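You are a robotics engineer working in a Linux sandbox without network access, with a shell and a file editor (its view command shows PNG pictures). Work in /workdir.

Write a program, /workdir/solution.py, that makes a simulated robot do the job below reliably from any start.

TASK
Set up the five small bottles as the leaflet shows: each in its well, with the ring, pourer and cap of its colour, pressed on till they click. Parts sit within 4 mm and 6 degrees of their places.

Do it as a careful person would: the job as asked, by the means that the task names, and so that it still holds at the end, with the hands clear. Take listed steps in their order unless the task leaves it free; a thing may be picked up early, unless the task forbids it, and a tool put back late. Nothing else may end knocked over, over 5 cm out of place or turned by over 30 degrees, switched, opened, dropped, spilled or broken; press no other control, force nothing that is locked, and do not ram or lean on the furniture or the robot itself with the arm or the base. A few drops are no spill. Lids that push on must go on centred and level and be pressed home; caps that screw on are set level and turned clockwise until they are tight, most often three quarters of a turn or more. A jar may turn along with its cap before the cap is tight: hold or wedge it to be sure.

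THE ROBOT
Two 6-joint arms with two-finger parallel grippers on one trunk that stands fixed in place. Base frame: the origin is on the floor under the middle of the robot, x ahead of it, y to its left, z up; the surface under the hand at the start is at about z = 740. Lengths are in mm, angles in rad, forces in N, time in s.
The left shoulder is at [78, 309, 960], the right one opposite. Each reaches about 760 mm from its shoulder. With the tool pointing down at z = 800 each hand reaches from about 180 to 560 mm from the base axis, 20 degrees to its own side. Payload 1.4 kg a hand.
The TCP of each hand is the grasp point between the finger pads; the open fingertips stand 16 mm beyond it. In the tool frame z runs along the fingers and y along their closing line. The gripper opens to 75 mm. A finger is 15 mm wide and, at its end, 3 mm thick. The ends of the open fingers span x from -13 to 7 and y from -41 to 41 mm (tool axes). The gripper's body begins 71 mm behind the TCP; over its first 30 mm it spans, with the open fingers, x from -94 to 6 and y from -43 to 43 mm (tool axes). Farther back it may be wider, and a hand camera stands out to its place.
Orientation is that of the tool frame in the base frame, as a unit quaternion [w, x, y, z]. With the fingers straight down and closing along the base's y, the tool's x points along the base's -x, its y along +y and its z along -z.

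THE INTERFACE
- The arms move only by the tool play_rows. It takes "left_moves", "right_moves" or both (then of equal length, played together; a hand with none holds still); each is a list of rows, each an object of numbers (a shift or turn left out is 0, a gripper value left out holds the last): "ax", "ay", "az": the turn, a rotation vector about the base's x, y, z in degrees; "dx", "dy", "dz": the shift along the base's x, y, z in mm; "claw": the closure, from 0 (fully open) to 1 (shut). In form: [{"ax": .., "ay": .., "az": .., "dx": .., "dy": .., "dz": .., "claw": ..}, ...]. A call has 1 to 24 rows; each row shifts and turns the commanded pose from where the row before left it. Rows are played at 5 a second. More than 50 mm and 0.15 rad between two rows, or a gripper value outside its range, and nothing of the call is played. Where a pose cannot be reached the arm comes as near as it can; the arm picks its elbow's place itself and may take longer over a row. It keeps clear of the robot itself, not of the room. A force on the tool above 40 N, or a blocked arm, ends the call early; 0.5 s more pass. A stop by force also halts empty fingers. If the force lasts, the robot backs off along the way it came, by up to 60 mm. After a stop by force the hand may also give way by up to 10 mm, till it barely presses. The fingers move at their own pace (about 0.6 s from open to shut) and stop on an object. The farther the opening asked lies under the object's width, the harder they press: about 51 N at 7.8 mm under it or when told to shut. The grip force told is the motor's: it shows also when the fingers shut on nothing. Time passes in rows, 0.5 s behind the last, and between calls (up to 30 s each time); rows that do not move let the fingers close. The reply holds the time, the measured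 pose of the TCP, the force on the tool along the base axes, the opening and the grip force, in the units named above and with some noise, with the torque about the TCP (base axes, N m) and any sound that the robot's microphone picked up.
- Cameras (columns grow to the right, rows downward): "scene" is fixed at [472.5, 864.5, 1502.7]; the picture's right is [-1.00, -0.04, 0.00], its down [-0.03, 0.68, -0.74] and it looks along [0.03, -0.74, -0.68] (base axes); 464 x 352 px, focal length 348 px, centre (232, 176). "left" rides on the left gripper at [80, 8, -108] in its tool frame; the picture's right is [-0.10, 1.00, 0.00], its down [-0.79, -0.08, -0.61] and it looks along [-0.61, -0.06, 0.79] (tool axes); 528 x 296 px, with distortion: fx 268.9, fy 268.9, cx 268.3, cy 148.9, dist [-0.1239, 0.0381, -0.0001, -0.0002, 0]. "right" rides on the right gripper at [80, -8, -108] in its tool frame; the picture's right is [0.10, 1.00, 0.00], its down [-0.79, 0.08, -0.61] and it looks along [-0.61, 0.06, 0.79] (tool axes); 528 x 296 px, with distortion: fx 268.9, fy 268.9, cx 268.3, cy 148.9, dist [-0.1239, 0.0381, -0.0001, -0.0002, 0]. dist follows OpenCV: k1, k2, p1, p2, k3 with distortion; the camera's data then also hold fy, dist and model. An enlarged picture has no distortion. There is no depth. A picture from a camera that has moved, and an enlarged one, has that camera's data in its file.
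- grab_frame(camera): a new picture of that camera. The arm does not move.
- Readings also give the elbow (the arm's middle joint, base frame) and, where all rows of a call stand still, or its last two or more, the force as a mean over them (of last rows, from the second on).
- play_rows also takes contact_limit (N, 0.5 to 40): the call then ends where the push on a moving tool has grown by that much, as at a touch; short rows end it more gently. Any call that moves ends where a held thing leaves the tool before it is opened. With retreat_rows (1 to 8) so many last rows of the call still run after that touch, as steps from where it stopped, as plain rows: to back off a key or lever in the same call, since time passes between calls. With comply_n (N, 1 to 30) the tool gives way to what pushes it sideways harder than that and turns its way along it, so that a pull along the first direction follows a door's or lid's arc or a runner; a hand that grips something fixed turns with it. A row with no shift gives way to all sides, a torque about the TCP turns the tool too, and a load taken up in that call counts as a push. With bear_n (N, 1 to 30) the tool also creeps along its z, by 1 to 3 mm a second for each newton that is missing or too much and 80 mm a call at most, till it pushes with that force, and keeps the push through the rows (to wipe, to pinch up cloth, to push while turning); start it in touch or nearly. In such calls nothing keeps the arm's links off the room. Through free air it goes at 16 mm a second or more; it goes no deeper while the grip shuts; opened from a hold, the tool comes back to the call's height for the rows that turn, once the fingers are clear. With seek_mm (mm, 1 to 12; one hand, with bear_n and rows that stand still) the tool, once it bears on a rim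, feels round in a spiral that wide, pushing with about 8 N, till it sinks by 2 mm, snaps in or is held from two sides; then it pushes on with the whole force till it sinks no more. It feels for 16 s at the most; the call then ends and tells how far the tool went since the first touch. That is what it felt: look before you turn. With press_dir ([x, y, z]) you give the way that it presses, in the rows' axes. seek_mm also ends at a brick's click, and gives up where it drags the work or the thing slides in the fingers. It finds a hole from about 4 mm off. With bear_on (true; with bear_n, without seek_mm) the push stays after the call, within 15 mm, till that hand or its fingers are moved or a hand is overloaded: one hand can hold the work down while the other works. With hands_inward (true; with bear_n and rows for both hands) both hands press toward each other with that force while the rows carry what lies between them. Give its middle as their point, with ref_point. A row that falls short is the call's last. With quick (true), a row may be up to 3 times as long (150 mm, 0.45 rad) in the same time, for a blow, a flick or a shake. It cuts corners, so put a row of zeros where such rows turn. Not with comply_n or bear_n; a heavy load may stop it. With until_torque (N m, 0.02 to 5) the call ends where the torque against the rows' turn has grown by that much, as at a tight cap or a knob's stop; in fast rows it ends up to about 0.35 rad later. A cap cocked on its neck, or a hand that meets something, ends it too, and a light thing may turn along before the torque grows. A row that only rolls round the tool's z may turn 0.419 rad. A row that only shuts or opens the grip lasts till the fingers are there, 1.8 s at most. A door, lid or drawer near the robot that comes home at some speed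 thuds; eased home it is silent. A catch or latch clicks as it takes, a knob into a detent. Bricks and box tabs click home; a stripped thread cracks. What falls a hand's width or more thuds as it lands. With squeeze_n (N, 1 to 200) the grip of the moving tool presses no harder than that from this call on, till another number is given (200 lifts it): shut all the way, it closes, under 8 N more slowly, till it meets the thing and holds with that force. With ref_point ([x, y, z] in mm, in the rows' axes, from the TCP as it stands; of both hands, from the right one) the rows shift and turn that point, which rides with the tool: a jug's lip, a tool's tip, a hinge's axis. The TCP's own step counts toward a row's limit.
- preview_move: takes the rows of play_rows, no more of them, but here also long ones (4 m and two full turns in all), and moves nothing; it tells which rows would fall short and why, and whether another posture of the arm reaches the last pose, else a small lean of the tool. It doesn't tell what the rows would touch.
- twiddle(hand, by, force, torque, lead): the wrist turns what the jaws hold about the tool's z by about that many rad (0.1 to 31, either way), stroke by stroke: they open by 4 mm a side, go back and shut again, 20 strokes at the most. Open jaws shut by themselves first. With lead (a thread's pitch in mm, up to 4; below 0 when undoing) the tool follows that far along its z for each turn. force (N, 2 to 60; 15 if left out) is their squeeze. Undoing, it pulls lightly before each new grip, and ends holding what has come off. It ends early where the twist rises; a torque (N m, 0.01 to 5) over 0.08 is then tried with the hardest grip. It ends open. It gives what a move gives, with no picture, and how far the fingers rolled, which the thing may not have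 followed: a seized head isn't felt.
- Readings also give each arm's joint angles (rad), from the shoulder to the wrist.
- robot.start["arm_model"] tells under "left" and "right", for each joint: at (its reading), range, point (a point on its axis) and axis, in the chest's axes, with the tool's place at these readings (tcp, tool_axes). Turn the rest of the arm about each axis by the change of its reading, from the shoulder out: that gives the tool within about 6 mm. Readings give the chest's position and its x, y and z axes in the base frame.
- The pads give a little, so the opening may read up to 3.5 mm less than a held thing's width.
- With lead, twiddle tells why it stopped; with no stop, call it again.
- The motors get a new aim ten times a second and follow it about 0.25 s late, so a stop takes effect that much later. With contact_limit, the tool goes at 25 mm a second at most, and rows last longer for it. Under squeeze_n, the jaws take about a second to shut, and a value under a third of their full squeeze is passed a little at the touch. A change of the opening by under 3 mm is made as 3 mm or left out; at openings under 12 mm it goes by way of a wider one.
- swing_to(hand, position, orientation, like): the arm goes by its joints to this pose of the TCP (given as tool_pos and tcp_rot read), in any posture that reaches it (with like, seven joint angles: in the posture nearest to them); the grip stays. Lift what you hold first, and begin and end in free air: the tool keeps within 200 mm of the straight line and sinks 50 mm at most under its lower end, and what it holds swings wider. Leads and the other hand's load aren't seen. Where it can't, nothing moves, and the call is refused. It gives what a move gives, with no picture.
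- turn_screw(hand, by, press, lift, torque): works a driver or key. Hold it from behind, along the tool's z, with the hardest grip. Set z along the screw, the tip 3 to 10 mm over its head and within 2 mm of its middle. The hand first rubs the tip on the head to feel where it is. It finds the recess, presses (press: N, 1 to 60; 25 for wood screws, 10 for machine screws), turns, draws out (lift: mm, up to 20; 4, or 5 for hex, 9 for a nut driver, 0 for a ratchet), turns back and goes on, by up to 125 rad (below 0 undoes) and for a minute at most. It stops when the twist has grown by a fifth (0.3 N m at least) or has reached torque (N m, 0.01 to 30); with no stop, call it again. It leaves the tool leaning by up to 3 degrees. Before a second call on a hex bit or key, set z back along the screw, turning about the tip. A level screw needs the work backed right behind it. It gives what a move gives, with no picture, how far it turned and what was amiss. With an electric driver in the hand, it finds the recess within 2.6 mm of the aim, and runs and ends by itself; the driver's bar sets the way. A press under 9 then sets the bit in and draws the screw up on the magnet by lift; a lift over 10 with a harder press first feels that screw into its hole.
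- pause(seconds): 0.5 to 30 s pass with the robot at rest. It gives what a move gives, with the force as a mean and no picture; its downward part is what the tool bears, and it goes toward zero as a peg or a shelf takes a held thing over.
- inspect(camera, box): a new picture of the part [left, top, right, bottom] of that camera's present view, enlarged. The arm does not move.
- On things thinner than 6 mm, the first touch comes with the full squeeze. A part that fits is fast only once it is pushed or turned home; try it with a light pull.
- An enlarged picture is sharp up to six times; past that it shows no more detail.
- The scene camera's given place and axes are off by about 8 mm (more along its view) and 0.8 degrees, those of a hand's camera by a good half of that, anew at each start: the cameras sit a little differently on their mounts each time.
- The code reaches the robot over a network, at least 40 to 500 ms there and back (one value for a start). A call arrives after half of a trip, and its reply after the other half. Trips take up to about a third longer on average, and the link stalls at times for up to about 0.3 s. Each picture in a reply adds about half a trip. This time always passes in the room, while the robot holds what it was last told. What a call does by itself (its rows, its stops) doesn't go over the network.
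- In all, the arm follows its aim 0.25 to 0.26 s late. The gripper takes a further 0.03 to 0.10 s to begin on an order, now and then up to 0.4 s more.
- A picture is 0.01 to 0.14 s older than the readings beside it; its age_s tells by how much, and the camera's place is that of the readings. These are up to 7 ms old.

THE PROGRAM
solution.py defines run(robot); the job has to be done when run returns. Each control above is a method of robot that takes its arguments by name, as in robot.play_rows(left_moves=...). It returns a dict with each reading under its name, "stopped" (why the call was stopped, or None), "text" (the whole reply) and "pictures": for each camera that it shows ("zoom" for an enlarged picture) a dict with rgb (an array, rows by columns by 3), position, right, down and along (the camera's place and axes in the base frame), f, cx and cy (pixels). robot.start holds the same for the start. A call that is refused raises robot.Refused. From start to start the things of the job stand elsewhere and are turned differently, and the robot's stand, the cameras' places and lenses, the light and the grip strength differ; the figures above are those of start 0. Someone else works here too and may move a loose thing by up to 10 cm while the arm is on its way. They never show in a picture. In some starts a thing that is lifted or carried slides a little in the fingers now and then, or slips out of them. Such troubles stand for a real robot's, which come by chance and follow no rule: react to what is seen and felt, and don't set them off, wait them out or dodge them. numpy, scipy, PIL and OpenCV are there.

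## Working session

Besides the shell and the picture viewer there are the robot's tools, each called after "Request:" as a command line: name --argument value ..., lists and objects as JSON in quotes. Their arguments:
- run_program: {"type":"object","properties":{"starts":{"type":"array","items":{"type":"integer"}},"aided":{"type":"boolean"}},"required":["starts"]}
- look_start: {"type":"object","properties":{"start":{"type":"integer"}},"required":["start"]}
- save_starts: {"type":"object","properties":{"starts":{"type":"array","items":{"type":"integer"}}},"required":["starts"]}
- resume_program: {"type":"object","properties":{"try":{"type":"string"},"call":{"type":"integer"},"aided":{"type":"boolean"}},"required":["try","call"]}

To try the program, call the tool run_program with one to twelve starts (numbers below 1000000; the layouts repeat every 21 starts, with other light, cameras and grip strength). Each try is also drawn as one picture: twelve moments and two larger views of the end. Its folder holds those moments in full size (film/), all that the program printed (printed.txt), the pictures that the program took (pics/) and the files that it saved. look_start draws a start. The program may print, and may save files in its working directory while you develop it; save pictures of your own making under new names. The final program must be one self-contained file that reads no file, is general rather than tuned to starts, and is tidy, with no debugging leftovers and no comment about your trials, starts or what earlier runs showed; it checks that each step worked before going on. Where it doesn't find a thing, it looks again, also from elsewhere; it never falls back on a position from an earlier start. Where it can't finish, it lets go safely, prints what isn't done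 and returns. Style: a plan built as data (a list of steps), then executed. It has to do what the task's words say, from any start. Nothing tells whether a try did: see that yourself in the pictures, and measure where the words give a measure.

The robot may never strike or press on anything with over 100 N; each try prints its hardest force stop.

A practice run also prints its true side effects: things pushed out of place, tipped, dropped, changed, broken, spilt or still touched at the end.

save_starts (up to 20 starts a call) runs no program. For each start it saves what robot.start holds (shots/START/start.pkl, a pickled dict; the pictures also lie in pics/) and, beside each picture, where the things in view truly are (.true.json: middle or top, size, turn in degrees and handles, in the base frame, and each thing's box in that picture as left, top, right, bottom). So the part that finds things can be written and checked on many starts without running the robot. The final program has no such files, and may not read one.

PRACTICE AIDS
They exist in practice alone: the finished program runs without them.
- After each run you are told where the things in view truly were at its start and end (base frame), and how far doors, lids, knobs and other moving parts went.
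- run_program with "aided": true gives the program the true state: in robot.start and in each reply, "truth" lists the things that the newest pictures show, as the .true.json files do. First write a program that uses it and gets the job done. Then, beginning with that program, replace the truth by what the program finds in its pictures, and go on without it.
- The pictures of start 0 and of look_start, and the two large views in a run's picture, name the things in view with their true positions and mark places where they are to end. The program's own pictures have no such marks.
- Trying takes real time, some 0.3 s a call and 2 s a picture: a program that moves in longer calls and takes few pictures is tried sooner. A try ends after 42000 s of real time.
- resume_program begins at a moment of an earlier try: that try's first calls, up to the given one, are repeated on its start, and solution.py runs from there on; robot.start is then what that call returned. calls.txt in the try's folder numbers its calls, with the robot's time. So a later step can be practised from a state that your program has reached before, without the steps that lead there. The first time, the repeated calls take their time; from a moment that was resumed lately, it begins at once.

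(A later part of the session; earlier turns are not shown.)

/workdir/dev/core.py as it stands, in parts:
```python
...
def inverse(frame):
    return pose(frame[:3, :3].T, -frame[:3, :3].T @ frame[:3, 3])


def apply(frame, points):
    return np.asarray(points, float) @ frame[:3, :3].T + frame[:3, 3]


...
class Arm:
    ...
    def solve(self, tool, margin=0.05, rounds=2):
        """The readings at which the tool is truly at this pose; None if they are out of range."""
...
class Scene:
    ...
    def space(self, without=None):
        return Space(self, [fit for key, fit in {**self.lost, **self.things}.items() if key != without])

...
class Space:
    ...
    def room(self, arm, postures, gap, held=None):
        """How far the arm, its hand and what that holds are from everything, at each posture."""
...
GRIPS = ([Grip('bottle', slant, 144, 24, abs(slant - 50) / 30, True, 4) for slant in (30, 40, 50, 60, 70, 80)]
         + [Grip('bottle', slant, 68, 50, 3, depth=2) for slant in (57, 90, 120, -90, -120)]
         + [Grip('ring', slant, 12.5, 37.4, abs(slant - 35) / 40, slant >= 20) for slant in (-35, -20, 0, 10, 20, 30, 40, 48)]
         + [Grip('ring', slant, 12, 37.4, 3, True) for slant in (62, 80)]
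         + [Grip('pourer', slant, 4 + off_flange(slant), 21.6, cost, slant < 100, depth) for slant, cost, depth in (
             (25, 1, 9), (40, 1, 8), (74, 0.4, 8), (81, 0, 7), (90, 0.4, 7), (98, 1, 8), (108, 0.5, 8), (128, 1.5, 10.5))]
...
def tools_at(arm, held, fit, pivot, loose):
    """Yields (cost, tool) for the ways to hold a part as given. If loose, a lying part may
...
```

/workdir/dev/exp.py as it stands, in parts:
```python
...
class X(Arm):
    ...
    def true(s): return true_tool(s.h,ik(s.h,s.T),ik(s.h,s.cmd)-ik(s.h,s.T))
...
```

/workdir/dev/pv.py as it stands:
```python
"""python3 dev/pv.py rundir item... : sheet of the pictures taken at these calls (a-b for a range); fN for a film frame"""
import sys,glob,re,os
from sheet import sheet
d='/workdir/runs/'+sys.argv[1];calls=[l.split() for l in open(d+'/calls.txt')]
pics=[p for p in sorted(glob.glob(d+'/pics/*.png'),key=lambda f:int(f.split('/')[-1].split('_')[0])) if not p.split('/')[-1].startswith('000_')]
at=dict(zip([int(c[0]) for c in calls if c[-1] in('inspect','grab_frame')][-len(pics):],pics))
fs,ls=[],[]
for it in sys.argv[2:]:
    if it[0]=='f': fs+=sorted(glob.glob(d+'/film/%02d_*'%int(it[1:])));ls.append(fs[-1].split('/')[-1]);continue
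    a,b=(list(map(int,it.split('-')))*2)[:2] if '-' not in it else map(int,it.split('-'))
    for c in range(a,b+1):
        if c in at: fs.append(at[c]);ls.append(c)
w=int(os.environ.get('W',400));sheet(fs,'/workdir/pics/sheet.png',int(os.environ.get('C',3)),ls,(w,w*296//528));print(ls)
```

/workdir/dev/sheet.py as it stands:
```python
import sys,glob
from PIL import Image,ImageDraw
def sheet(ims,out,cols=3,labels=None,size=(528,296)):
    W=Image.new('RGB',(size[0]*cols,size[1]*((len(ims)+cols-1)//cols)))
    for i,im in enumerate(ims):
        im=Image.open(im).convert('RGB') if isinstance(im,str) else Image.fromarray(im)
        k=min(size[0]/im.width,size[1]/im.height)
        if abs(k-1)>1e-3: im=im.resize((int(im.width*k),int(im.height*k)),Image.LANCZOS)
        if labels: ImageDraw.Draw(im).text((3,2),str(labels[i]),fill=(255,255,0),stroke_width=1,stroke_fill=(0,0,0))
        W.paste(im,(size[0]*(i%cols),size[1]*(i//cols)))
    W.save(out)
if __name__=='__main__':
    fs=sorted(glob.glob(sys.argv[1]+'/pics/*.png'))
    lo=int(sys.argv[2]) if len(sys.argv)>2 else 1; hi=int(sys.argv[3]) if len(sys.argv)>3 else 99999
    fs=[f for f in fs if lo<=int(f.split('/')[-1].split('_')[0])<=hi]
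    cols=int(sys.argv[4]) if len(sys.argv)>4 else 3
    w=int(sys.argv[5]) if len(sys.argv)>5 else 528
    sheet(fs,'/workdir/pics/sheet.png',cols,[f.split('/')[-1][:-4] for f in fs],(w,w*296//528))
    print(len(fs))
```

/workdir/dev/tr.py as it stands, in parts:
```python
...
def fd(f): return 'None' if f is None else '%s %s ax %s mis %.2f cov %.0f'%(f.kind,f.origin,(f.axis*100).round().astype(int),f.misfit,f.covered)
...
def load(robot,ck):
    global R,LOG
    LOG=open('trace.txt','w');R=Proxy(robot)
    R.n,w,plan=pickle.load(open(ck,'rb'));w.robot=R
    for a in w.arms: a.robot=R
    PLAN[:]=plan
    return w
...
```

Request:
run_program --starts '[46,48,49,50,52,53,55,56]'

```text
start 46: the program ran to its end; ended at 1798 s after 1189 calls; force stops 0; side effects: none; picture: runs/059_start46/film.png
truly, at the start (base frame, mm): small vodka bottle middle [263.0, -244.0, 817.0], turned 151.0 degrees; orange neck ring middle [411.0, 540.0, 748.0], turned -42.0 degrees; small schnapps bottle middle [568.0, 655.0, 817.0], turned -84.0 degrees; red neck ring middle [342.0, 178.0, 748.0], turned 149.0 degrees; small puree bottle middle [570.0, -66.0, 817.0], turned -16.0 degrees; purple neck ring middle [374.0, 480.0, 748.0], turned -59.0 degrees; small cordial bottle middle [625.0, 720.0, 817.0], turned 151.0 degrees; green neck ring middle [636.0, 359.0, 748.0], turned -28.0 degrees; small syrup bottle middle [612.0, 563.0, 817.0], turned -63.0 degrees; blue neck ring middle [408.0, 344.0, 748.0], turned -16.0 degrees; orange pourer middle [257.0, 110.0, 753.0], turned -67.0 degrees; orange dust cap middle [643.0, 443.0, 749.0], turned 52.0 degrees; red pourer middle [414.0, -33.0, 753.0], turned 101.0 degrees; red dust cap middle [330.0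, 257.0, 749.0], turned 19.0 degrees; purple pourer middle [373.0, -1.0, 752.0], turned -118.0 degrees; purple dust cap middle [493.0, 461.0, 749.0], turned 140.0 degrees
truly, at the end (base frame, mm): small vodka bottle middle [547.0, 363.0, 823.0], turned -131.0 degrees; orange neck ring middle [547.0, 363.0, 880.0], turned -69.0 degrees; small schnapps bottle middle [410.0, 450.0, 763.0], turned -61.0 degrees; red neck ring middle [342.0, 178.0, 748.0], turned 149.0 degrees; small puree bottle middle [510.0, 224.0, 823.0], turned 9.0 degrees; purple neck ring middle [511.0, 224.0, 880.0], turned 16.0 degrees; small cordial bottle middle [492.0, 155.0, 823.0], turned 90.0 degrees; green neck ring middle [491.0, 154.0, 880.0], turned -53.0 degrees; small syrup bottle middle [473.0, 86.0, 823.0], turned -116.0 degrees; blue neck ring middle [473.0, 85.0, 880.0], turned -49.0 degrees; orange pourer middle [547.0, 363.0, 911.0], turned 176.0 degrees; orange dust cap middle [547.0, 363.0, 932.0], turned 29.0 degrees; red pourer middle [414.0, -33.0, 753.0], turned 101.0 degrees; red dust cap middle [330.0, 257.0, 749.0], turned 19.0 degrees; purple pourer middle [510.0, 224.0, 911.0], turned -166.0 degrees; purple dust cap middle [510.0, 224.0, 932.0], turned -32.0 degrees
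[235] the red bottle: the left arm was stopped: test drop
[248] the red bottle: no hand can take it
[354] the red bottle: no hand can take it
[354] the red bottle: no hand can take it
[625] the green pourer: it lies differently now
[724] the blue pourer: the right arm met something
[743] the blue pourer: the right arm met something
[761] the blue pourer: the right arm met something
[780] the blue pourer: the right arm met something
[855] the orange cap: the fingers did not close on it as they should
[937] the purple cap: it lies differently now
[942] the purple cap: it lies differently now
[1112] the blue cap: it is not where it was
[1189] Not done: the red bottle, the red ring, the red pourer, the red cap
calls 1189 sim 1798 real 1515 cpu 108

start 48: the program ran to its end; ended at 2485 s after 1809 calls; force stops 0; side effects: pr ring vodka on the floor; picture: runs/059_start48/film.png
truly, at the start (base frame, mm): small vodka bottle middle [531.0, -356.0, 817.0], turned 28.0 degrees; orange neck ring middle [339.0, 69.0, 748.0], turned -117.0 degrees; small schnapps bottle middle [526.0, 398.0, 817.0], turned -36.0 degrees; red neck ring middle [431.0, 304.0, 748.0], turned 99.0 degrees; small puree bottle middle [458.0, -280.0, 817.0], turned 151.0 degrees; purple neck ring middle [585.0, -219.0, 748.0], turned -154.0 degrees; small cordial bottle middle [455.0, 455.0, 817.0], turned -65.0 degrees; green neck ring middle [653.0, 261.0, 748.0], turned 44.0 degrees; small syrup bottle middle [753.0, 289.0, 817.0], turned -21.0 degrees; blue neck ring middle [416.0, 127.0, 748.0], turned -93.0 degrees; orange pourer middle [439.0, -176.0, 752.0], turned -87.0 degrees; orange dust cap middle [601.0, 302.0, 749.0], turned -151.0 degrees; red pourer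 middle [348.0, -301.0, 753.0], turned -126.0 degrees; red dust cap middle [432.0, -19.0, 749.0], turned -129.0 degrees; purple pourer middle [405.0, -248.0, 753.0], turned 125.0 degrees; purple dust cap middle [502.0, 196.0, 749.0], turned -114.0 degrees
truly, at the end (base frame, mm): small vodka bottle middle [583.0, 186.0, 823.0], turned 80.0 degrees; orange neck ring middle [294.0, 435.0, 18.0], turned -153.0 degrees; small schnapps bottle middle [564.0, 117.0, 823.0], turned -67.0 degrees; red neck ring middle [564.0, 116.0, 880.0], turned 78.0 degrees; small puree bottle middle [545.0, 47.0, 823.0], turned -177.0 degrees; purple neck ring middle [545.0, 47.0, 880.0], turned -117.0 degrees; small cordial bottle middle [526.0, -22.0, 823.0], turned -115.0 degrees; green neck ring middle [527.0, -21.0, 880.0], turned 24.0 degrees; small syrup bottle middle [508.0, -91.0, 823.0], turned -60.0 degrees; blue neck ring middle [508.0, -92.0, 880.0], turned -153.0 degrees; orange pourer middle [439.0, -176.0, 752.0], turned -87.0 degrees; orange dust cap middle [601.0, 302.0, 749.0], turned -151.0 degrees; red pourer middle [564.0, 117.0, 911.0], turned -108.0 degrees; red dust cap middle [564.0, 117.0, 932.0], turned -143.0 degrees; purple pourer middle [545.0, 47.0, 911.0], turned 58.0 degrees; purple dust cap middle [545.0, 47.0, 932.0], turned 137.0 degrees
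[209] the orange bottle did not go in; lining it up again
[379] the orange ring: the left arm was stopped: test drop
[589] the orange ring: it is nowhere to be seen
[637] the purple ring: the right arm was stopped: test drop
[670] the purple ring did not go in; lining it up again
[744] the blue ring: the right arm was stopped: test drop
[773] the blue ring: it is not where it was
[785] the blue ring: it is not before the fingers
[789] the blue ring: it lies differently now
[795] the blue ring: it is not where it was
[1003] the orange ring: it is nowhere to be seen
[1047] the blue ring: it cannot be put in as it is held
[1291] the orange ring: it is nowhere to be seen
[1547] the red cap: the left arm was stopped: test drop
[1621] the purple cap: it is not before the fingers
[1746] the blue cap: it is not where it was
[1809] Not done: the orange ring, the orange pourer, the orange cap
calls 1809 sim 2485 real 1962 cpu 145

start 49: the program ran to its end; ended at 1904 s after 1285 calls; force stops 0; side effects: none; picture: runs/059_start49/film.png
truly, at the start (base frame, mm): small vodka bottle middle [326.0, -298.0, 817.0], turned -44.0 degrees; orange neck ring middle [366.0, 106.0, 748.0], turned -3.0 degrees; small schnapps bottle middle [581.0, 584.0, 817.0], turned 47.0 degrees; red neck ring middle [464.0, 630.0, 748.0], turned 107.0 degrees; small puree bottle middle [568.0, -210.0, 817.0], turned -123.0 degrees; purple neck ring middle [279.0, 128.0, 748.0], turned -116.0 degrees; small cordial bottle middle [355.0, 315.0, 817.0], turned 102.0 degrees; green neck ring middle [397.0, 382.0, 748.0], turned -152.0 degrees; small syrup bottle middle [687.0, 418.0, 817.0], turned 103.0 degrees; blue neck ring middle [525.0, -95.0, 748.0], turned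 -72.0 degrees; orange pourer middle [461.0, -134.0, 752.0], turned -39.0 degrees; orange dust cap middle [590.0, 418.0, 749.0], turned -12.0 degrees; red pourer middle [402.0, -235.0, 753.0], turned 25.0 degrees; red dust cap middle [428.0, 272.0, 749.0], turned -179.0 degrees; purple pourer middle [228.0, -91.0, 753.0], turned 43.0 degrees; purple dust cap middle [309.0, 206.0, 749.0], turned 119.0 degrees
truly, at the end (base frame, mm): small vodka bottle middle [547.0, 292.0, 823.0], turned 9.0 degrees; orange neck ring middle [547.0, 293.0, 880.0], turned 20.0 degrees; small schnapps bottle middle [528.0, 223.0, 823.0], turned 10.0 degrees; red neck ring middle [529.0, 222.0, 880.0], turned 59.0 degrees; small puree bottle middle [510.0, 152.0, 823.0], turned -90.0 degrees; purple neck ring middle [511.0, 151.0, 880.0], turned -68.0 degrees; small cordial bottle middle [491.0, 84.0, 823.0], turned 73.0 degrees; green neck ring middle [492.0, 83.0, 880.0], turned 168.0 degrees; small syrup bottle middle [472.0, 14.0, 823.0], turned 59.0 degrees; blue neck ring middle [472.0, 15.0, 880.0], turned -58.0 degrees; orange pourer middle [547.0, 292.0, 911.0], turned -170.0 degrees; orange dust cap middle [547.0, 292.0, 932.0], turned -160.0 degrees; red pourer middle [528.0, 223.0, 911.0], turned -169.0 degrees; red dust cap middle [528.0, 223.0, 932.0], turned 149.0 degrees; purple pourer middle [510.0, 152.0, 911.0], turned 132.0 degrees; purple dust cap middle [510.0, 152.0, 932.0], turned -37.0 degrees
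[332] the orange ring: it is not before the fingers
[381] the red ring: the left arm was stopped: test drop
[653] the purple pourer: the right arm was stopped: test drop
[673] the purple pourer: the right arm met something
[808] the blue pourer: it is not where it was
[824] the blue pourer: the right arm was stopped: test drop
[846] the blue pourer: it cannot be put in as it is held
[868] the blue pourer: the left arm met something
[884] the blue pourer: the left arm met something
[1085] the purple cap: the left arm was stopped: test drop
[1285] All five bottles are set up.
calls 1285 sim 1904 real 1632 cpu 114

start 50: the program ran to its end; ended at 1616 s after 1165 calls; force stops 0; side effects: none; picture: runs/059_start50/film.png
truly, at the start (base frame, mm): small vodka bottle middle [458.0, -289.0, 817.0], turned -48.0 degrees; orange neck ring middle [406.0, 374.0, 748.0], turned -139.0 degrees; small schnapps bottle middle [626.0, 367.0, 817.0], turned 19.0 degrees; red neck ring middle [615.0, 515.0, 748.0], turned -178.0 degrees; small puree bottle middle [548.0, -218.0, 817.0], turned 165.0 degrees; purple neck ring middle [348.0, 78.0, 748.0], turned -119.0 degrees; small cordial bottle middle [676.0, 569.0, 817.0], turned -155.0 degrees; green neck ring middle [515.0, 451.0, 748.0], turned -141.0 degrees; small syrup bottle middle [421.0, 258.0, 817.0], turned 36.0 degrees; blue neck ring middle [419.0, 94.0, 748.0], turned -132.0 degrees; orange pourer middle [341.0, 159.0, 753.0], turned -3.0 degrees; orange dust cap middle [422.0, 549.0, 749.0], turned -95.0 degrees; red pourer middle [231.0, -242.0, 752.0], turned -127.0 degrees; red dust cap middle [480.0, 304.0, 749.0], turned -128.0 degrees; purple pourer middle [332.0, 281.0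, 752.0], turned -152.0 degrees; purple dust cap middle [298.0, 8.0, 749.0], turned 12.0 degrees
truly, at the end (base frame, mm): small vodka bottle middle [583.0, 256.0, 823.0], turned -9.0 degrees; orange neck ring middle [584.0, 256.0, 880.0], turned -154.0 degrees; small schnapps bottle middle [564.0, 188.0, 823.0], turned 14.0 degrees; red neck ring middle [564.0, 188.0, 880.0], turned 156.0 degrees; small puree bottle middle [545.0, 117.0, 823.0], turned -162.0 degrees; purple neck ring middle [546.0, 117.0, 880.0], turned -101.0 degrees; small cordial bottle middle [526.0, 49.0, 823.0], turned 153.0 degrees; green neck ring middle [527.0, 48.0, 880.0], turned 174.0 degrees; small syrup bottle middle [509.0, -21.0, 823.0], turned 10.0 degrees; blue neck ring middle [509.0, -20.0, 880.0], turned 58.0 degrees; orange pourer middle [583.0, 256.0, 911.0], turned -155.0 degrees; orange dust cap middle [583.0, 256.0, 932.0], turned 180.0 degrees; red pourer middle [564.0, 188.0, 911.0], turned -126.0 degrees; red dust cap middle [564.0, 188.0, 932.0], turned -172.0 degrees; purple pourer middle [545.0, 117.0, 911.0], turned 150.0 degrees; purple dust cap middle [545.0, 117.0, 932.0], turned 127.0 degrees
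[348] the red ring: it is not where it was
[466] the blue ring: the right arm was stopped: test drop
[483] the blue ring: it is not before the fingers
[938] the purple cap: the left arm was stopped: test drop
[1165] All five bottles are set up.
calls 1165 sim 1616 real 1389 cpu 89

start 52: the program ran to its end; ended at 4022 s after 2470 calls; force stops 0; side effects: none; picture: runs/059_start52/film.png
truly, at the start (base frame, mm): small vodka bottle middle [384.0, -113.0, 817.0], turned -104.0 degrees; orange neck ring middle [300.0, 249.0, 748.0], turned 154.0 degrees; small schnapps bottle middle [678.0, 533.0, 817.0], turned 84.0 degrees; red neck ring middle [449.0, 682.0, 748.0], turned -54.0 degrees; small puree bottle middle [438.0, -36.0, 817.0], turned -96.0 degrees; purple neck ring middle [374.0, 295.0, 748.0], turned 175.0 degrees; small cordial bottle middle [536.0, 640.0, 817.0], turned 168.0 degrees; green neck ring middle [357.0, 216.0, 748.0], turned -132.0 degrees; small syrup bottle middle [429.0, 417.0, 817.0], turned 56.0 degrees; blue neck ring middle [325.0, 380.0, 748.0], turned 35.0 degrees; orange pourer middle [230.0, 44.0, 753.0], turned -113.0 degrees; orange dust cap middle [400.0, 541.0, 749.0], turned -95.0 degrees; red pourer middle [535.0, -6.0, 752.0], turned -41.0 degrees; red dust cap middle [612.0, 435.0, 749.0], turned 118.0 degrees; purple pourer middle [511.0, 289.0, 776.0], turned 77.0 degrees; purple dust cap middle [598.0, 339.0, 749.0], turned -121.0 degrees
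truly, at the end (base frame, mm): small vodka bottle middle [547.0, 363.0, 823.0], turned -44.0 degrees; orange neck ring middle [548.0, 363.0, 880.0], turned -142.0 degrees; small schnapps bottle middle [403.0, -204.0, 817.0], turned 19.0 degrees; red neck ring middle [449.0, 682.0, 748.0], turned -54.0 degrees; small puree bottle middle [510.0, 225.0, 823.0], turned -93.0 degrees; purple neck ring middle [511.0, 225.0, 880.0], turned 175.0 degrees; small cordial bottle middle [491.0, 155.0, 823.0], turned 114.0 degrees; green neck ring middle [492.0, 154.0, 880.0], turned -122.0 degrees; small syrup bottle middle [473.0, 85.0, 823.0], turned 11.0 degrees; blue neck ring middle [472.0, 84.0, 880.0], turned -38.0 degrees; orange pourer middle [547.0, 363.0, 911.0], turned -138.0 degrees; orange dust cap middle [547.0, 363.0, 932.0], turned 168.0 degrees; red dust cap middle [612.0, 435.0, 749.0], turned 118.0 degrees; purple pourer middle [540.0, 288.0, 764.0], turned 113.0 degrees; purple dust cap middle [376.0, -24.0, 748.0], turned 151.0 degrees; green pourer middle [491.0, 155.0, 911.0], turned -136.0 degrees
 red bottle did not go in; lining it up again
[1122] the red bottle did not go in; lining it up again
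[1131] the red bottle did not go in; lining it up again
[1149] the red bottle did not go in; lining it up again
[1157] the red bottle did not go in; lining it up again
[1160] the red bottle: it does not go in
[1192] the purple bottle: it is not where it was
[1435] the red bottle: the fingers did not close on it as they should
[1455] the red bottle did not go in; lining it up again
[1465] the red bottle did not go in; lining it up again
[1475] the red bottle did not go in; lining it up again
[1485] the red bottle did not go in; lining it up again
[1495] the red bottle did not go in; lining it up again
[1506] the red bottle did not go in; lining it up again
[1509] the red bottle: it does not go in
[1545] the red bottle did not go in; lining it up again
[1556] the red bottle did not go in; lining it up again
[1566] the red bottle did not go in; lining it up again
[1578] the red bottle did not go in; lining it up again
[1588] the red bottle did not go in; lining it up again
[1600] the red bottle did not go in; lining it up again
[1603] the red bottle: it does not go in
[1637] the red bottle did not go in; lining it up again
[1647] the red bottle did not go in; lining it up again
[1655] the red bottle did not go in; lining it up again
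[1667] the red bottle did not go in; lining it up again
[1679] the red bottle did not go in; lining it up again
[1688] the red bottle did not go in; lining it up again
[1691] the red bottle: it does not go in
[1732] the red bottle did not go in; lining it up again
[1740] the red bottle did not go in; lining it up again
[1748] the red bottle did not go in; lining it up again
[1756] the red bottle did not go in; lining it up again
[1767] the red bottle did not go in; lining it up again
[1776] the red bottle did not go in; lining it up again
[1779] the red bottle: it does not go in
[1835] the purple ring: the left arm was stopped: test drop
[1898] the green ring: the left arm was stopped: test drop
[1957] the blue ring: the left arm was stopped: test drop
[2023] the orange pourer: it lies differently now
[2107] the purple pourer: it is not where it was
[2111] the purple pourer: no hand can take it
[2273] the purple pourer: no hand can take it
[2273] the purple pourer: no hand can take it
[2470] Not done: the red bottle, the red ring, the red pourer, the purple pourer, the red cap, the purple cap
calls 2470 sim 4022 real 3696 cpu 223

start 53: the program ran to its end; ended at 2392 s after 1655 calls; force stops 0; side effects: pr ring schnapps on the floor; picture: runs/059_start53/film.png
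truly, at the start (base frame, mm): small vodka bottle middle [581.0, -196.0, 817.0], turned 77.0 degrees; orange neck ring middle [405.0, 110.0, 748.0], turned 58.0 degrees; small schnapps bottle middle [484.0, 582.0, 817.0], turned 0.0 degrees; red neck ring middle [422.0, 454.0, 748.0], turned 148.0 degrees; small puree bottle middle [339.0, 136.0, 817.0], turned 135.0 degrees; purple neck ring middle [414.0, 363.0, 748.0], turned -29.0 degrees; small cordial bottle middle [505.0, 482.0, 817.0], turned -114.0 degrees; green neck ring middle [633.0, 483.0, 748.0], turned -123.0 degrees; small syrup bottle middle [551.0, 700.0, 817.0], turned -12.0 degrees; blue neck ring middle [468.0, 403.0, 748.0], turned -80.0 degrees; orange pourer middle [384.0, -191.0, 753.0], turned 34.0 degrees; orange dust cap middle [622.0, 381.0, 749.0], turned -37.0 degrees; red pourer middle [437.0, -51.0, 752.0], turned 67.0 degrees; red dust cap middle [367.0, 261.0, 749.0], turned 132.0 degrees; purple pourer middle [609.0, -71.0, 753.0], turned 132.0 degrees; purple dust cap middle [481.0, 276.0, 749.0], turned -174.0 degrees
truly, at the end (base frame, mm): small vodka bottle middle [583.0, 328.0, 823.0], turned 125.0 degrees; orange neck ring middle [584.0, 328.0, 880.0], turned -66.0 degrees; small schnapps bottle middle [563.0, 258.0, 823.0], turned -48.0 degrees; small puree bottle middle [548.0, 188.0, 823.0], turned 151.0 degrees; purple neck ring middle [548.0, 189.0, 880.0], turned 63.0 degrees; small cordial bottle middle [392.0, 403.0, 763.0], turned 79.0 degrees; green neck ring middle [633.0, 483.0, 748.0], turned -123.0 degrees; small syrup bottle middle [508.0, 51.0, 823.0], turned -76.0 degrees; blue neck ring middle [508.0, 50.0, 880.0], turned -160.0 degrees; orange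 pourer middle [583.0, 328.0, 911.0], turned 178.0 degrees; orange dust cap middle [583.0, 328.0, 932.0], turned 162.0 degrees; red pourer middle [437.0, -51.0, 752.0], turned 67.0 degrees; red dust cap middle [367.0, 261.0, 749.0], turned 132.0 degrees; purple pourer middle [548.0, 188.0, 911.0], turned 149.0 degrees; purple dust cap middle [548.0, 188.0, 932.0], turned 147.0 degrees; green dust cap middle [383.0, 310.0, 749.0], turned -3.0 degrees
[221] the red bottle: the left arm was stopped: test drop
[309] the green bottle: the left arm was stopped: test drop
[323] the green bottle: no hand can take it
[360] the blue bottle did not go in; lining it up again
[379] the green bottle: no hand can take it
[379] the green bottle: no hand can take it
[387] the orange ring: it is not before the fingers
[394] the orange ring: it is not where it was
[410] the orange ring: the left arm was stopped: test drop
[429] the orange ring: it is not where it was
[446] the orange ring: it is not where it was
[451] the red ring: it is not where it was
[659] the red ring: it is nowhere to be seen
[667] the purple ring: it lies differently now
[680] the purple ring: the left arm met something
[693] the purple ring: it is not before the fingers
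[704] the purple ring: the left arm met something
[725] the purple ring: the left arm was stopped: test drop
[734] the blue ring: it is not where it was
[1055] the red ring: it is nowhere to be seen
[1301] the red ring: it is nowhere to be seen
[1320] the orange pourer: the right arm cannot go straight there
[1393] the purple pourer: it lies differently now
[1412] the purple pourer: the right arm was stopped: test drop
[1642] the blue cap: no hand can take it
[1642] the blue cap: no hand can take it
[1642] the blue cap: no hand can take it
[1654] the blue cap: no hand can take it
[1654] the blue cap: no hand can take it
[1654] the blue cap: no hand can take it
[1655] Not done: the green bottle, the red ring, the green ring, the red pourer, the green pourer, the red cap, the green cap, the blue cap
calls 1655 sim 2392 real 1872 cpu 148

start 55: the program ran to its end; ended at 1721 s after 1234 calls; force stops 0; side effects: none; picture: runs/059_start55/film.png
truly, at the start (base frame, mm): small vodka bottle middle [422.0, -396.0, 817.0], turned -163.0 degrees; orange neck ring middle [386.0, -12.0, 748.0], turned 141.0 degrees; small schnapps bottle middle [658.0, 225.0, 817.0], turned 107.0 degrees; red neck ring middle [407.0, 279.0, 748.0], turned 58.0 degrees; small puree bottle middle [433.0, -233.0, 817.0], turned -120.0 degrees; purple neck ring middle [634.0, -240.0, 748.0], turned -3.0 degrees; small cordial bottle middle [433.0, 91.0, 817.0], turned 0.0 degrees; green neck ring middle [700.0, 316.0, 748.0], turned -152.0 degrees; small syrup bottle middle [664.0, 430.0, 817.0], turned 121.0 degrees; blue neck ring middle [456.0, 213.0, 748.0], turned 42.0 degrees; orange pourer middle [268.0, -368.0, 752.0], turned -100.0 degrees; orange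 dust cap middle [469.0, 404.0, 749.0], turned 58.0 degrees; red dust cap middle [338.0, 131.0, 749.0], turned -129.0 degrees; purple pourer middle [221.0, -243.0, 752.0], turned 174.0 degrees; purple dust cap middle [372.0, 180.0, 749.0], turned 128.0 degrees; green pourer middle [510.0, -160.0, 753.0], turned 167.0 degrees
truly, at the end (base frame, mm): small vodka bottle middle [582.0, 187.0, 823.0], turned -104.0 degrees; orange neck ring middle [582.0, 186.0, 880.0], turned 172.0 degrees; small schnapps bottle middle [564.0, 118.0, 823.0], turned 94.0 degrees; red neck ring middle [564.0, 118.0, 880.0], turned 42.0 degrees; small puree bottle middle [545.0, 48.0, 823.0], turned -93.0 degrees; purple neck ring middle [545.0, 48.0, 880.0], turned 24.0 degrees; small cordial bottle middle [527.0, -20.0, 823.0], turned -5.0 degrees; green neck ring middle [527.0, -21.0, 880.0], turned 172.0 degrees; small syrup bottle middle [508.0, -91.0, 823.0], turned 67.0 degrees; blue neck ring middle [509.0, -92.0, 880.0], turned 14.0 degrees; orange pourer middle [582.0, 187.0, 911.0], turned -125.0 degrees; orange dust cap middle [582.0, 187.0, 932.0], turned 161.0 degrees; red pourer middle [564.0, 118.0, 911.0], turned 126.0 degrees; red dust cap middle [564.0, 118.0, 932.0], turned 156.0 degrees; purple pourer middle [545.0, 48.0, 911.0], turned -174.0 degrees; purple dust cap middle [545.0, 48.0, 932.0], turned 174.0 degrees
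[174] the orange bottle: it cannot be put in as it is held
[566] the red pourer: the right arm was stopped: test drop
[675] the purple pourer: it lies differently now
[706] the purple pourer: it lies differently now
[1008] the purple cap: the left arm was stopped: test drop
[1076] the green cap: the left arm was stopped: test drop
[1234] All five bottles are set up.
calls 1234 sim 1721 real 1475 cpu 111

start 56: the program ran to its end; ended at 4034 s after 2666 calls; force stops 0; side effects: pr pourer cordial on the floor; picture: runs/059_start56/film.png
truly, at the start (base frame, mm): small vodka bottle middle [472.0, -245.0, 817.0], turned -64.0 degrees; orange neck ring middle [434.0, 390.0, 748.0], turned -24.0 degrees; small schnapps bottle middle [437.0, 557.0, 817.0], turned -16.0 degrees; red neck ring middle [465.0, 470.0, 748.0], turned 87.0 degrees; small puree bottle middle [564.0, -321.0, 817.0], turned 41.0 degrees; purple neck ring middle [382.0, 106.0, 748.0], turned 7.0 degrees; small cordial bottle middle [567.0, 410.0, 817.0], turned 26.0 degrees; green neck ring middle [648.0, 273.0, 748.0], turned -152.0 degrees; small syrup bottle middle [532.0, 318.0, 817.0], turned 76.0 degrees; blue neck ring middle [420.0, 169.0, 748.0], turned -18.0 degrees; orange pourer middle [502.0, 95.0, 776.0], turned -27.0 degrees; orange dust cap middle [392.0, 297.0, 749.0], turned -128.0 degrees; red pourer middle [391.0, -309.0, 753.0], turned -167.0 degrees; red dust cap middle [476.0, -156.0, 749.0], turned -104.0 degrees; purple pourer middle [288.0, 6.0, 752.0], turned 86.0 degrees; purple dust cap middle [362.0, 235.0, 749.0], turned -129.0 degrees
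truly, at the end (base frame, mm): small vodka bottle middle [547.0, 222.0, 823.0], turned -23.0 degrees; orange neck ring middle [548.0, 222.0, 880.0], turned -46.0 degrees; small schnapps bottle middle [528.0, 152.0, 823.0], turned -62.0 degrees; red neck ring middle [529.0, 152.0, 880.0], turned 46.0 degrees; small puree bottle middle [361.0, 10.0, 817.0], turned 107.0 degrees; purple neck ring middle [382.0, 106.0, 748.0], turned 7.0 degrees; small cordial bottle middle [491.0, 14.0, 823.0], turned -19.0 degrees; green neck ring middle [492.0, 13.0, 880.0], turned 179.0 degrees; small syrup bottle middle [472.0, -56.0, 823.0], turned 34.0 degrees; blue neck ring middle [473.0, -56.0, 880.0], turned 60.0 degrees; orange pourer middle [506.0, 80.0, 765.0], turned 157.0 degrees; orange dust cap middle [378.0, 363.0, 748.0], turned 5.0 degrees; red pourer middle [528.0, 152.0, 911.0], turned 76.0 degrees; red dust cap middle [528.0, 152.0, 932.0], turned -137.0 degrees; purple pourer middle [289.0, 7.0, 752.0], turned 85.0 degrees; purple dust cap middle [362.0, 235.0, 749.0], turned -129.0 degrees
] the purple bottle did not go in; lining it up again
[1136] the purple bottle did not go in; lining it up again
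[1149] the purple bottle did not go in; lining it up again
[1162] the purple bottle did not go in; lining it up again
[1171] the purple bottle did not go in; lining it up again
[1174] the purple bottle: it does not go in
[1201] the purple bottle: the left arm was stopped: stopped in row 5 (left hand): the held thing left the tool; the commanded pose is now the measured one
[1233] the purple bottle did not go in; lining it up again
[1241] the purple bottle did not go in; lining it up again
[1249] the purple bottle did not go in; lining it up again
[1257] the purple bottle did not go in; lining it up again
[1267] the purple bottle did not go in; lining it up again
[1276] the purple bottle did not go in; lining it up again
[1279] the purple bottle: it does not go in
[1315] the purple bottle did not go in; lining it up again
[1325] the purple bottle did not go in; lining it up again
[1340] the purple bottle did not go in; lining it up again
[1350] the purple bottle did not go in; lining it up again
[1361] the purple bottle did not go in; lining it up again
[1373] the purple bottle did not go in; lining it up again
[1376] the purple bottle: it does not go in
[1406] the purple bottle did not go in; lining it up again
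[1415] the purple bottle did not go in; lining it up again
[1425] the purple bottle did not go in; lining it up again
[1434] the purple bottle did not go in; lining it up again
[1444] the purple bottle did not go in; lining it up again
[1454] the purple bottle did not go in; lining it up again
[1457] the purple bottle: it does not go in
[1515] the red ring: the left arm was stopped: test drop
[1611] the blue ring: the left arm was stopped: test drop
[1634] the blue ring: it is not before the fingers
[1682] the orange pourer: it is not where it was
[1687] the orange pourer: no hand can take it
[1703] the red pourer: the right arm was stopped: test drop
[1816] the green pourer: the left arm was stopped: test drop
[2031] the green pourer: it is nowhere to be seen
[2113] the orange pourer: no hand can take it
[2326] the green pourer: it is nowhere to be seen
[2326] the orange pourer: no hand can take it
[2541] the green pourer: it is nowhere to be seen
[2666] Not done: the purple bottle, the purple ring, the orange pourer, the purple pourer, the green pourer, the orange cap, the purple cap, the green cap
calls 2666 sim 4034 real 3505 cpu 229
```

```bash
cd /workdir; for s in 52 56; do echo == $s; grep -v ">>" runs/059_start$s/trace.txt | head -42 | cut -c1-200; done; grep -l "776.0" -r shots/*/pics/*scene*.true.json; ls shots/10 shots/10/pics
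```

```text
== 52
 145   172 rack [507.8 225.6] -104.65172024790832 lost []
 145   172 ===== move_aside ('cap', 'green') real 321
 145   172 pick ('cap', 'green') left 0e c1.3 gap49 relay
 149   209  measure cap [636.  394.6 749.3] ax [ 32 -95  -3] mis 0.09 cov 90 was [638.2 397.6 749.3]
 152   214  last look [-5.7 52.5 79.6  9.4 98.1  9.9]
 153   214     refind cap d [ 0.9  2.7 -0. ] tilt 0.7 mis 0.03 cov 57
 153   214  drift [-0.7  2.1 -0. ]
 155   218  reached err [ 0.3 -0.1  0.2] turn 0.1
 156   220    shut 30.4
 157   221  picked gap 30.4 cap [ 0.7 15.2 11.3] ax [   0 -100    0] mis 1.00 cov 0
 157   221 put_down
 163   234  left at cap [357.  159.9 749.3] ax [-13 -99  -3] mis 1.00 cov 0
 163   234 ===== move_aside ('cap', 'purple') real 362
 163   234 pick ('cap', 'purple') left 0e c3.5 gap49 relay
 167   242     refind cap d [-0.6 -0.1  0.6] tilt 0.3 mis 0.04 cov 53
 167   242  measure cap [601.6 352.6 749.3] ax [-51 -86  -3] mis 0.04 cov 53 was [602.1 352.8 749.3]
 170   246  last look [ -4.4  67.2  43.2  50.9  83.3 -26. ]
 171   246     refind cap d [ 0.2 -1.3  0.7] tilt 0.3 mis 0.01 cov 47
 172   249    settle from [1.5 0.4 5.4]
 174   251  reached err [0.3 1.  0.4] turn 0.2
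 175   253    shut 31.4
 176   255  picked gap 31.4 cap [ 0.4 16.1 10.9] ax [   0 -100    0] mis 1.00 cov 0
 176   255 put_down
 183   271  left at cap [376.6  -6.5 749.3] ax [-44 -90  -3] mis 1.00 cov 0
 183   271 ===== move_aside ('pourer', 'purple') real 392
 183   271 drag
 183   271 !! the purple pourer: no hand can take it
 183   271 ===== move_aside ('pourer', 'purple') real 393
 183   271 drag
 183   271 !! the purple pourer: no hand can take it
 183   271 ===== move_aside ('pourer', 'purple') real 393
 183   271 drag
 183   271 !! the purple pourer: no hand can take it
 183   271 ===== fit ('bottle', 'orange') real 394
 183   271 pick ('bottle', 'orange') left 50 c0.0 gap42 
 187   278  measure bottle [ 379.2 -113.4  740. ] ax [  0   0 100] mis 0.16 cov 208 was [ 381.8 -113.3  740. ]
 190   283  last look [ 52.2  20.6 109.5  -1.6  89.4   0.3]
 192   286  reached err [0.8 0.1 0.3] turn 0.2
 193   288    shut 24.4
 194   288     refind bottle d [-0.1  0.6  1.5] tilt 0.1 mis 0.20 cov 89
 195   291  picked gap 24.4 bottle [109.2   0.2  95.7] ax [-77   0 -64] mis 0.20 cov 89
 195   291 put_in
== 56
 162   155 rack [503.7  83.3] -104.69596625275662 lost []
 162   155 ===== move_aside ('pourer', 'orange') real 301
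 162   155 drag
 162   155 !! the orange pourer: no hand can take it
 162   155 ===== move_aside ('pourer', 'orange') real 302
 162   155 drag
 162   155 !! the orange pourer: no hand can take it
 162   155 ===== move_aside ('pourer', 'orange') real 303
 162   155 drag
 162   155 !! the orange pourer: no hand can take it
 162   155 ===== fit ('bottle', 'orange') real 304
 162   155 pick ('bottle', 'orange') left 60 c0.3 gap42 
 166   192  measure bottle [ 466.4 -244.1  740. ] ax [  0   0 100] mis 0.28 cov 183 was [ 465.5 -244.6  740. ]
 169   196  last look [52.6 48.7 71.2 -2.  87.8 -2.3]
 171   200  reached err [ 0.4 -0.2  0.6] turn 0.1
 172   202    shut 24.1
 173   202     refind bottle d [-0.6  0.1 -1. ] tilt 0.1 mis 0.22 cov 75
 174   204  picked gap 24.1 bottle [126.3  -0.5  76.2] ax [-87   0 -50] mis 0.22 cov 75
 174   204 put_in
 178   212     refind bottle d [-0.1 -0.2  0.1] tilt 0.1 mis 0.24 cov 83
 178   212  sight [0. 0. 0.] held bottle [126.3  -0.8  76. ] ax [-87   0 -50] mis 0.24 cov 83
 180   214  hover [ 1.4  0.1 31.4] lean 7.7 
 184   224  lowered True [-2.4  0.1 -1.7]
 190   231     refind bottle d [ 0.3 -0.4 -0.4] tilt 0.3 mis 0.32 cov 184
 190   231  inspect left bottle [538.5 222.1 745.1] ax [ -1   0 100] mis 0.32 cov 184 off [-1.7 -0.5 -0.4]
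 190   231 ===== fit ('bottle', 'red') real 354
 190   231 pick ('bottle', 'red') left 50 c0.0 gap42 
 194   236  measure bottle [426.3 555.5 740. ] ax [  0   0 100] mis 0.15 cov 190 was [426.9 556.  740. ]
 197   240  last look [-35.3   6.  127.4  -5.1  88.   -2.8]
 198   240     refind bottle d [ 0.7 -1.7 -1.1] tilt 0.3 mis 0.22 cov 94
 198   240  drift [ 1.  -1.5  0. ]
 202   246  reached err [ 1.1  0.3 -0.4] turn 0.4
 203   248    shut 24.3
 204   248     refind bottle d [-0.5 -0.3 -0.4] tilt 0.1 mis 0.07 cov 101
 205   250  picked gap 24.3 bottle [111.3   0.1  96.9] ax [-77   0 -64] mis 0.07 cov 101
 205   250 put_in
 207   253 DROPPED ('bottle', 'red') row 2 at [442.8 565.4 919. ] inland 16
 207   253    give up was stopped: test drop q [-35.    4.  109.7   8.9  88.4  -2.6] tool [ 434.2  559.3 1003. ] gap 0.0
 207   253 !! the red bottle: the left arm was stopped: test drop
 210   257 search ('bottle', 'red')
 214   262  found bottle [424.1 554.1 740. ] ax [  0   0 100] mis 0.16 cov 186
 214   262 pick ('bottle', 'red') left 40 c0.3 gap42 
shots/10/pics/000_scene.true.json
shots/14/pics/000_scene.true.json
shots/10:
pics
start.pkl

shots/10/pics:
000_left.json
000_left.png
000_left.true.json
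000_right.json
000_right.png
000_right.true.json
000_scene.json
000_scene.png
000_scene.true.json
```

```bash
cd /workdir && cat dev/t17.py; ls runs/059_start52/ck* runs/059_start56/ck* | head -30 | xargs -n1 basename | tr '\n' ' '; cd dev; python3 - <<'EOF'
import pickle,tr,json
from core import *
for s,ck,key in ((52,'0183',('pourer','purple')),(56,'0162',('pourer','orange'))):
    n,w,plan=pickle.load(open(f'/workdir/runs/059_start{s}/ck_{ck}.pkl','rb'))
    f=w.scene.things[key];print(tr.fd(f),f.rest,apply(inverse(w.scene.rack),f.origin))
for s in (10,14):
    for t in json.load(open(f'/workdir/shots/{s}/pics/000_scene.true.json')):
        if abs(t['centre'][2]-776)<2: print(t)
EOF
grep -n "move_aside ('pourer'" -A14 /workdir/runs/037_start31/trace.txt | cut -c1-170 | head -40
```

```text
# planning check from a checkpoint
import sys,glob;from core import *
import pickle
np.set_printoptions(precision=1,suppress=True,linewidth=200)
def desc(h): return 'none' if not h else '%s %4d%s c%.1f gap%.0f'%(h.arm.name[0].upper(),h.grip.slant,'e' if h.grip.endwise else '',h.cost,h.gap)
n,w,plan=pickle.load(open(sys.argv[1],'rb'));S=w.scene
S.missed=defaultdict(list)
k=tuple(sys.argv[2:4]);f=S.things[k];print(f.origin,f.axis,apply(inverse(S.rack),f.origin))
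P=Planner(S,k,len(sys.argv)>4);print('direct',desc(P.direct(f)),'relay',desc(P.relay(f)),[desc(h) for h in P.grasps(f)])
import time
for sp,nm in ((P.space,'now'),(P.later,'later'),(Space(S,[]),'empty')):
    t=time.time();g=P.dragging(f,sp);print(nm,'drag %.1f'%g.cost,g and (g.arm.name,g.course,'tilt %.0f'%(angle(g.tool[:3,2],-UP)/DEG),apply(g.tool,(2.5,0,16))-f.middle,apply(g.end,(2.5,0,16))-f.middle,g.arm.solve(g.tool,0)/DEG),'effort %.1f'%P.effort(f,sp),'%.1fs'%(time.time()-t))
ck_0145.pkl ck_0163.pkl ck_0183.pkl ck_0239.pkl ck_0617.pkl ck_0682.pkl ck_0719.pkl ck_0754.pkl ck_1170.pkl ck_1420.pkl ck_1789.pkl ck_1820.pkl ck_1883.pkl ck_1941.pkl ck_1997.pkl ck_2100.pkl ck_2111.pkl ck_2196.pkl ck_2273.pkl ck_2346.pkl ck_2395.pkl ck_2457.pkl ck_2461.pkl ck_2465.pkl ck_2469.pkl ck_0162.pkl ck_0190.pkl ck_0264.pkl ck_0529.pkl ck_0573.pkl 28: 201   249 ===== move_aside ('pourer', 'purple') real 260
29- 201   249 pick ('pourer', 'purple') left 40 c12.0 gap40 relay
30- 204   254     refind pourer d [ 0.6 -0.9 -0.4] tilt 0.1 mis 0.42 cov 37
31- 204   254  measure pourer [507.7 289.6 765.5] ax [  0   0 100] mis 0.42 cov 37 was [507.  290.5 765.5]
32- 207   257  last look
33- 208   257     refind pourer d [-0.1 -1.8 -1.3] tilt 0.2 mis 0.44 cov 38
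34- 210   261  reached err [ 0.4 -0.   0.3] turn 0.2
35- 212   264  picked gap 20.4 pourer [11.3  0.  22.5] ax [-64   0 -77] mis 1.00 cov 0
36- 212   264 put_down
37- 215   269     refind pourer d [-0.5  0.  -2.6] tilt 0.4 mis 0.23 cov 78
38- 220   277  left at pourer [505. -65. 754.] ax [38 83 41] mis 1.00 cov 0
39- 220   277 ===== fit ('bottle', 'orange') real 284
40- 220   277 pick ('bottle', 'orange') left 50 c0.0 gap42 
41- 223   284  measure bottle [ 380.8 -115.4  740. ] ax [  0   0 100] mis 0.13 cov 209 was [ 381.9 -112.9  740. ]
42- 226   288  last lookTraceback (most recent call last):
  File "<stdin>", line 5, in <module>
  File "/workdir/dev/tr.py", line 21, in say
    def say(*a): builtins.print('[%d]'%R.n,*a);log('!!',*a)
                                       ^^^
AttributeError: 'NoneType' object has no attribute 'n'
```

```bash
cd /workdir/dev && sed -i "s/^def say(\*a): builtins.print('\[%d\]'%R.n,\*a);log('!!',\*a)/def say(*a,**k):\n    if R is None: return builtins.print(*a,**k)\n    builtins.print('[%d]'%R.n,*a);log('!!',*a)/" tr.py && python3 - <<'EOF'
import pickle,tr,json
from core import *
for s,ck,key in ((52,'0183',('pourer','purple')),(56,'0162',('pourer','orange'))):
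    n,w,plan=pickle.load(open(f'/workdir/runs/059_start{s}/ck_{ck}.pkl','rb'))
    f=w.scene.things[key];print(tr.fd(f),f.rest,apply(inverse(w.scene.rack),f.origin))
    for arm in w.arms:
        for g in GRIPS:
            if g.kind=='pourer' and 0<g.slant<90:
                best=[]
                for c,t in tools_at(arm,g.held,f,g.height,True):
                    q=arm.solve(t)
                    if q is not None: best.append(round(float(w.scene.space(key).room(arm,[q],g.width+11)[0]),1))
                print(arm.name,g.slant,round(g.height,1),best)
for s in (10,14):
    for t in json.load(open(f'/workdir/shots/{s}/pics/000_scene.true.json')):
        if abs(t['centre'][2]-776)<2: print(t)
EOF
python3 - <<'EOF'
import glob
print(glob.glob('/workdir/runs/037_start31/rf_020*'))
EOF
W=400 python3 pv.py 037_start31 204-215
```

```text
pourer [511.7 290.3 765.5] ax [  0   0 100] mis 0.31 cov 97 (765.5, 1.5707963267948966) [-63.6 -12.5  -0.5]
left 25 18.3 [9.0, 9.0, 9.0, -13.8, -20.4, 9.0, 9.0, 9.0, 9.0, 9.0, 9.0, 9.0, 9.0, 9.0, 9.0]
left 40 18.5 [8.0, 8.0, -23.3, -30.4, 8.0, 8.0, 8.0, 8.0, 8.0, 8.0, 8.0, 8.0, 8.0]
left 74 15.8 [-32.8, -35.1, -32.8, -32.8, -32.8, -32.8, -32.8, -32.8, -32.8, -32.8]
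left 81 14.8 [-52.1, -52.1, -52.1, -52.1]
right 25 18.3 []
right 40 18.5 []
right 74 15.8 [-32.8, -32.8, -32.8]
right 81 14.8 [-52.1, -52.1, -52.1]
pourer [495.6  95.5 765.5] ax [  0   0 100] mis 0.38 cov 66 (765.5, 1.5707963267948966) [ -9.8 -11.   -0.5]
left 25 18.3 [9.0, 9.0, 9.0, 9.0, 9.0, 9.0, 9.0, 9.0, 9.0, 9.0, 9.0, 9.0, 9.0, 9.0, 9.0]
left 40 18.5 [8.0, 8.0, 8.0, 8.0, 8.0, 8.0, 8.0, 8.0, 8.0, 8.0, 8.0, 8.0, 8.0]
left 74 15.8 [-32.8, -32.8, -32.8, -32.8, -32.8, -32.8, -32.8, -32.8, -32.8, -32.8, -32.8]
left 81 14.8 [-52.1, -52.1, -52.1, -52.1, -52.1, -52.1, -52.1]
right 25 18.3 [9.0, 9.0, 9.0]
right 40 18.5 [8.0, 8.0, 8.0, 8.0, 8.0, 8.0, 8.0]
right 74 15.8 [-32.8, -32.8, -32.8, -32.8, -32.8, -32.8, -32.8, -32.8, -32.8]
right 81 14.8 [-52.1, -52.1, -52.1, -52.1, -52.1, -52.1, -52.1, -52.1, -52.1]
['/workdir/runs/037_start31/rf_0204_pourer.pkl', '/workdir/runs/037_start31/rf_0208_pourer.pkl']
[204, 205, 208, 215]Traceback (most recent call last):
  File "<stdin>", line 16, in <module>
TypeError: string indices must be integers, not 'str'
```

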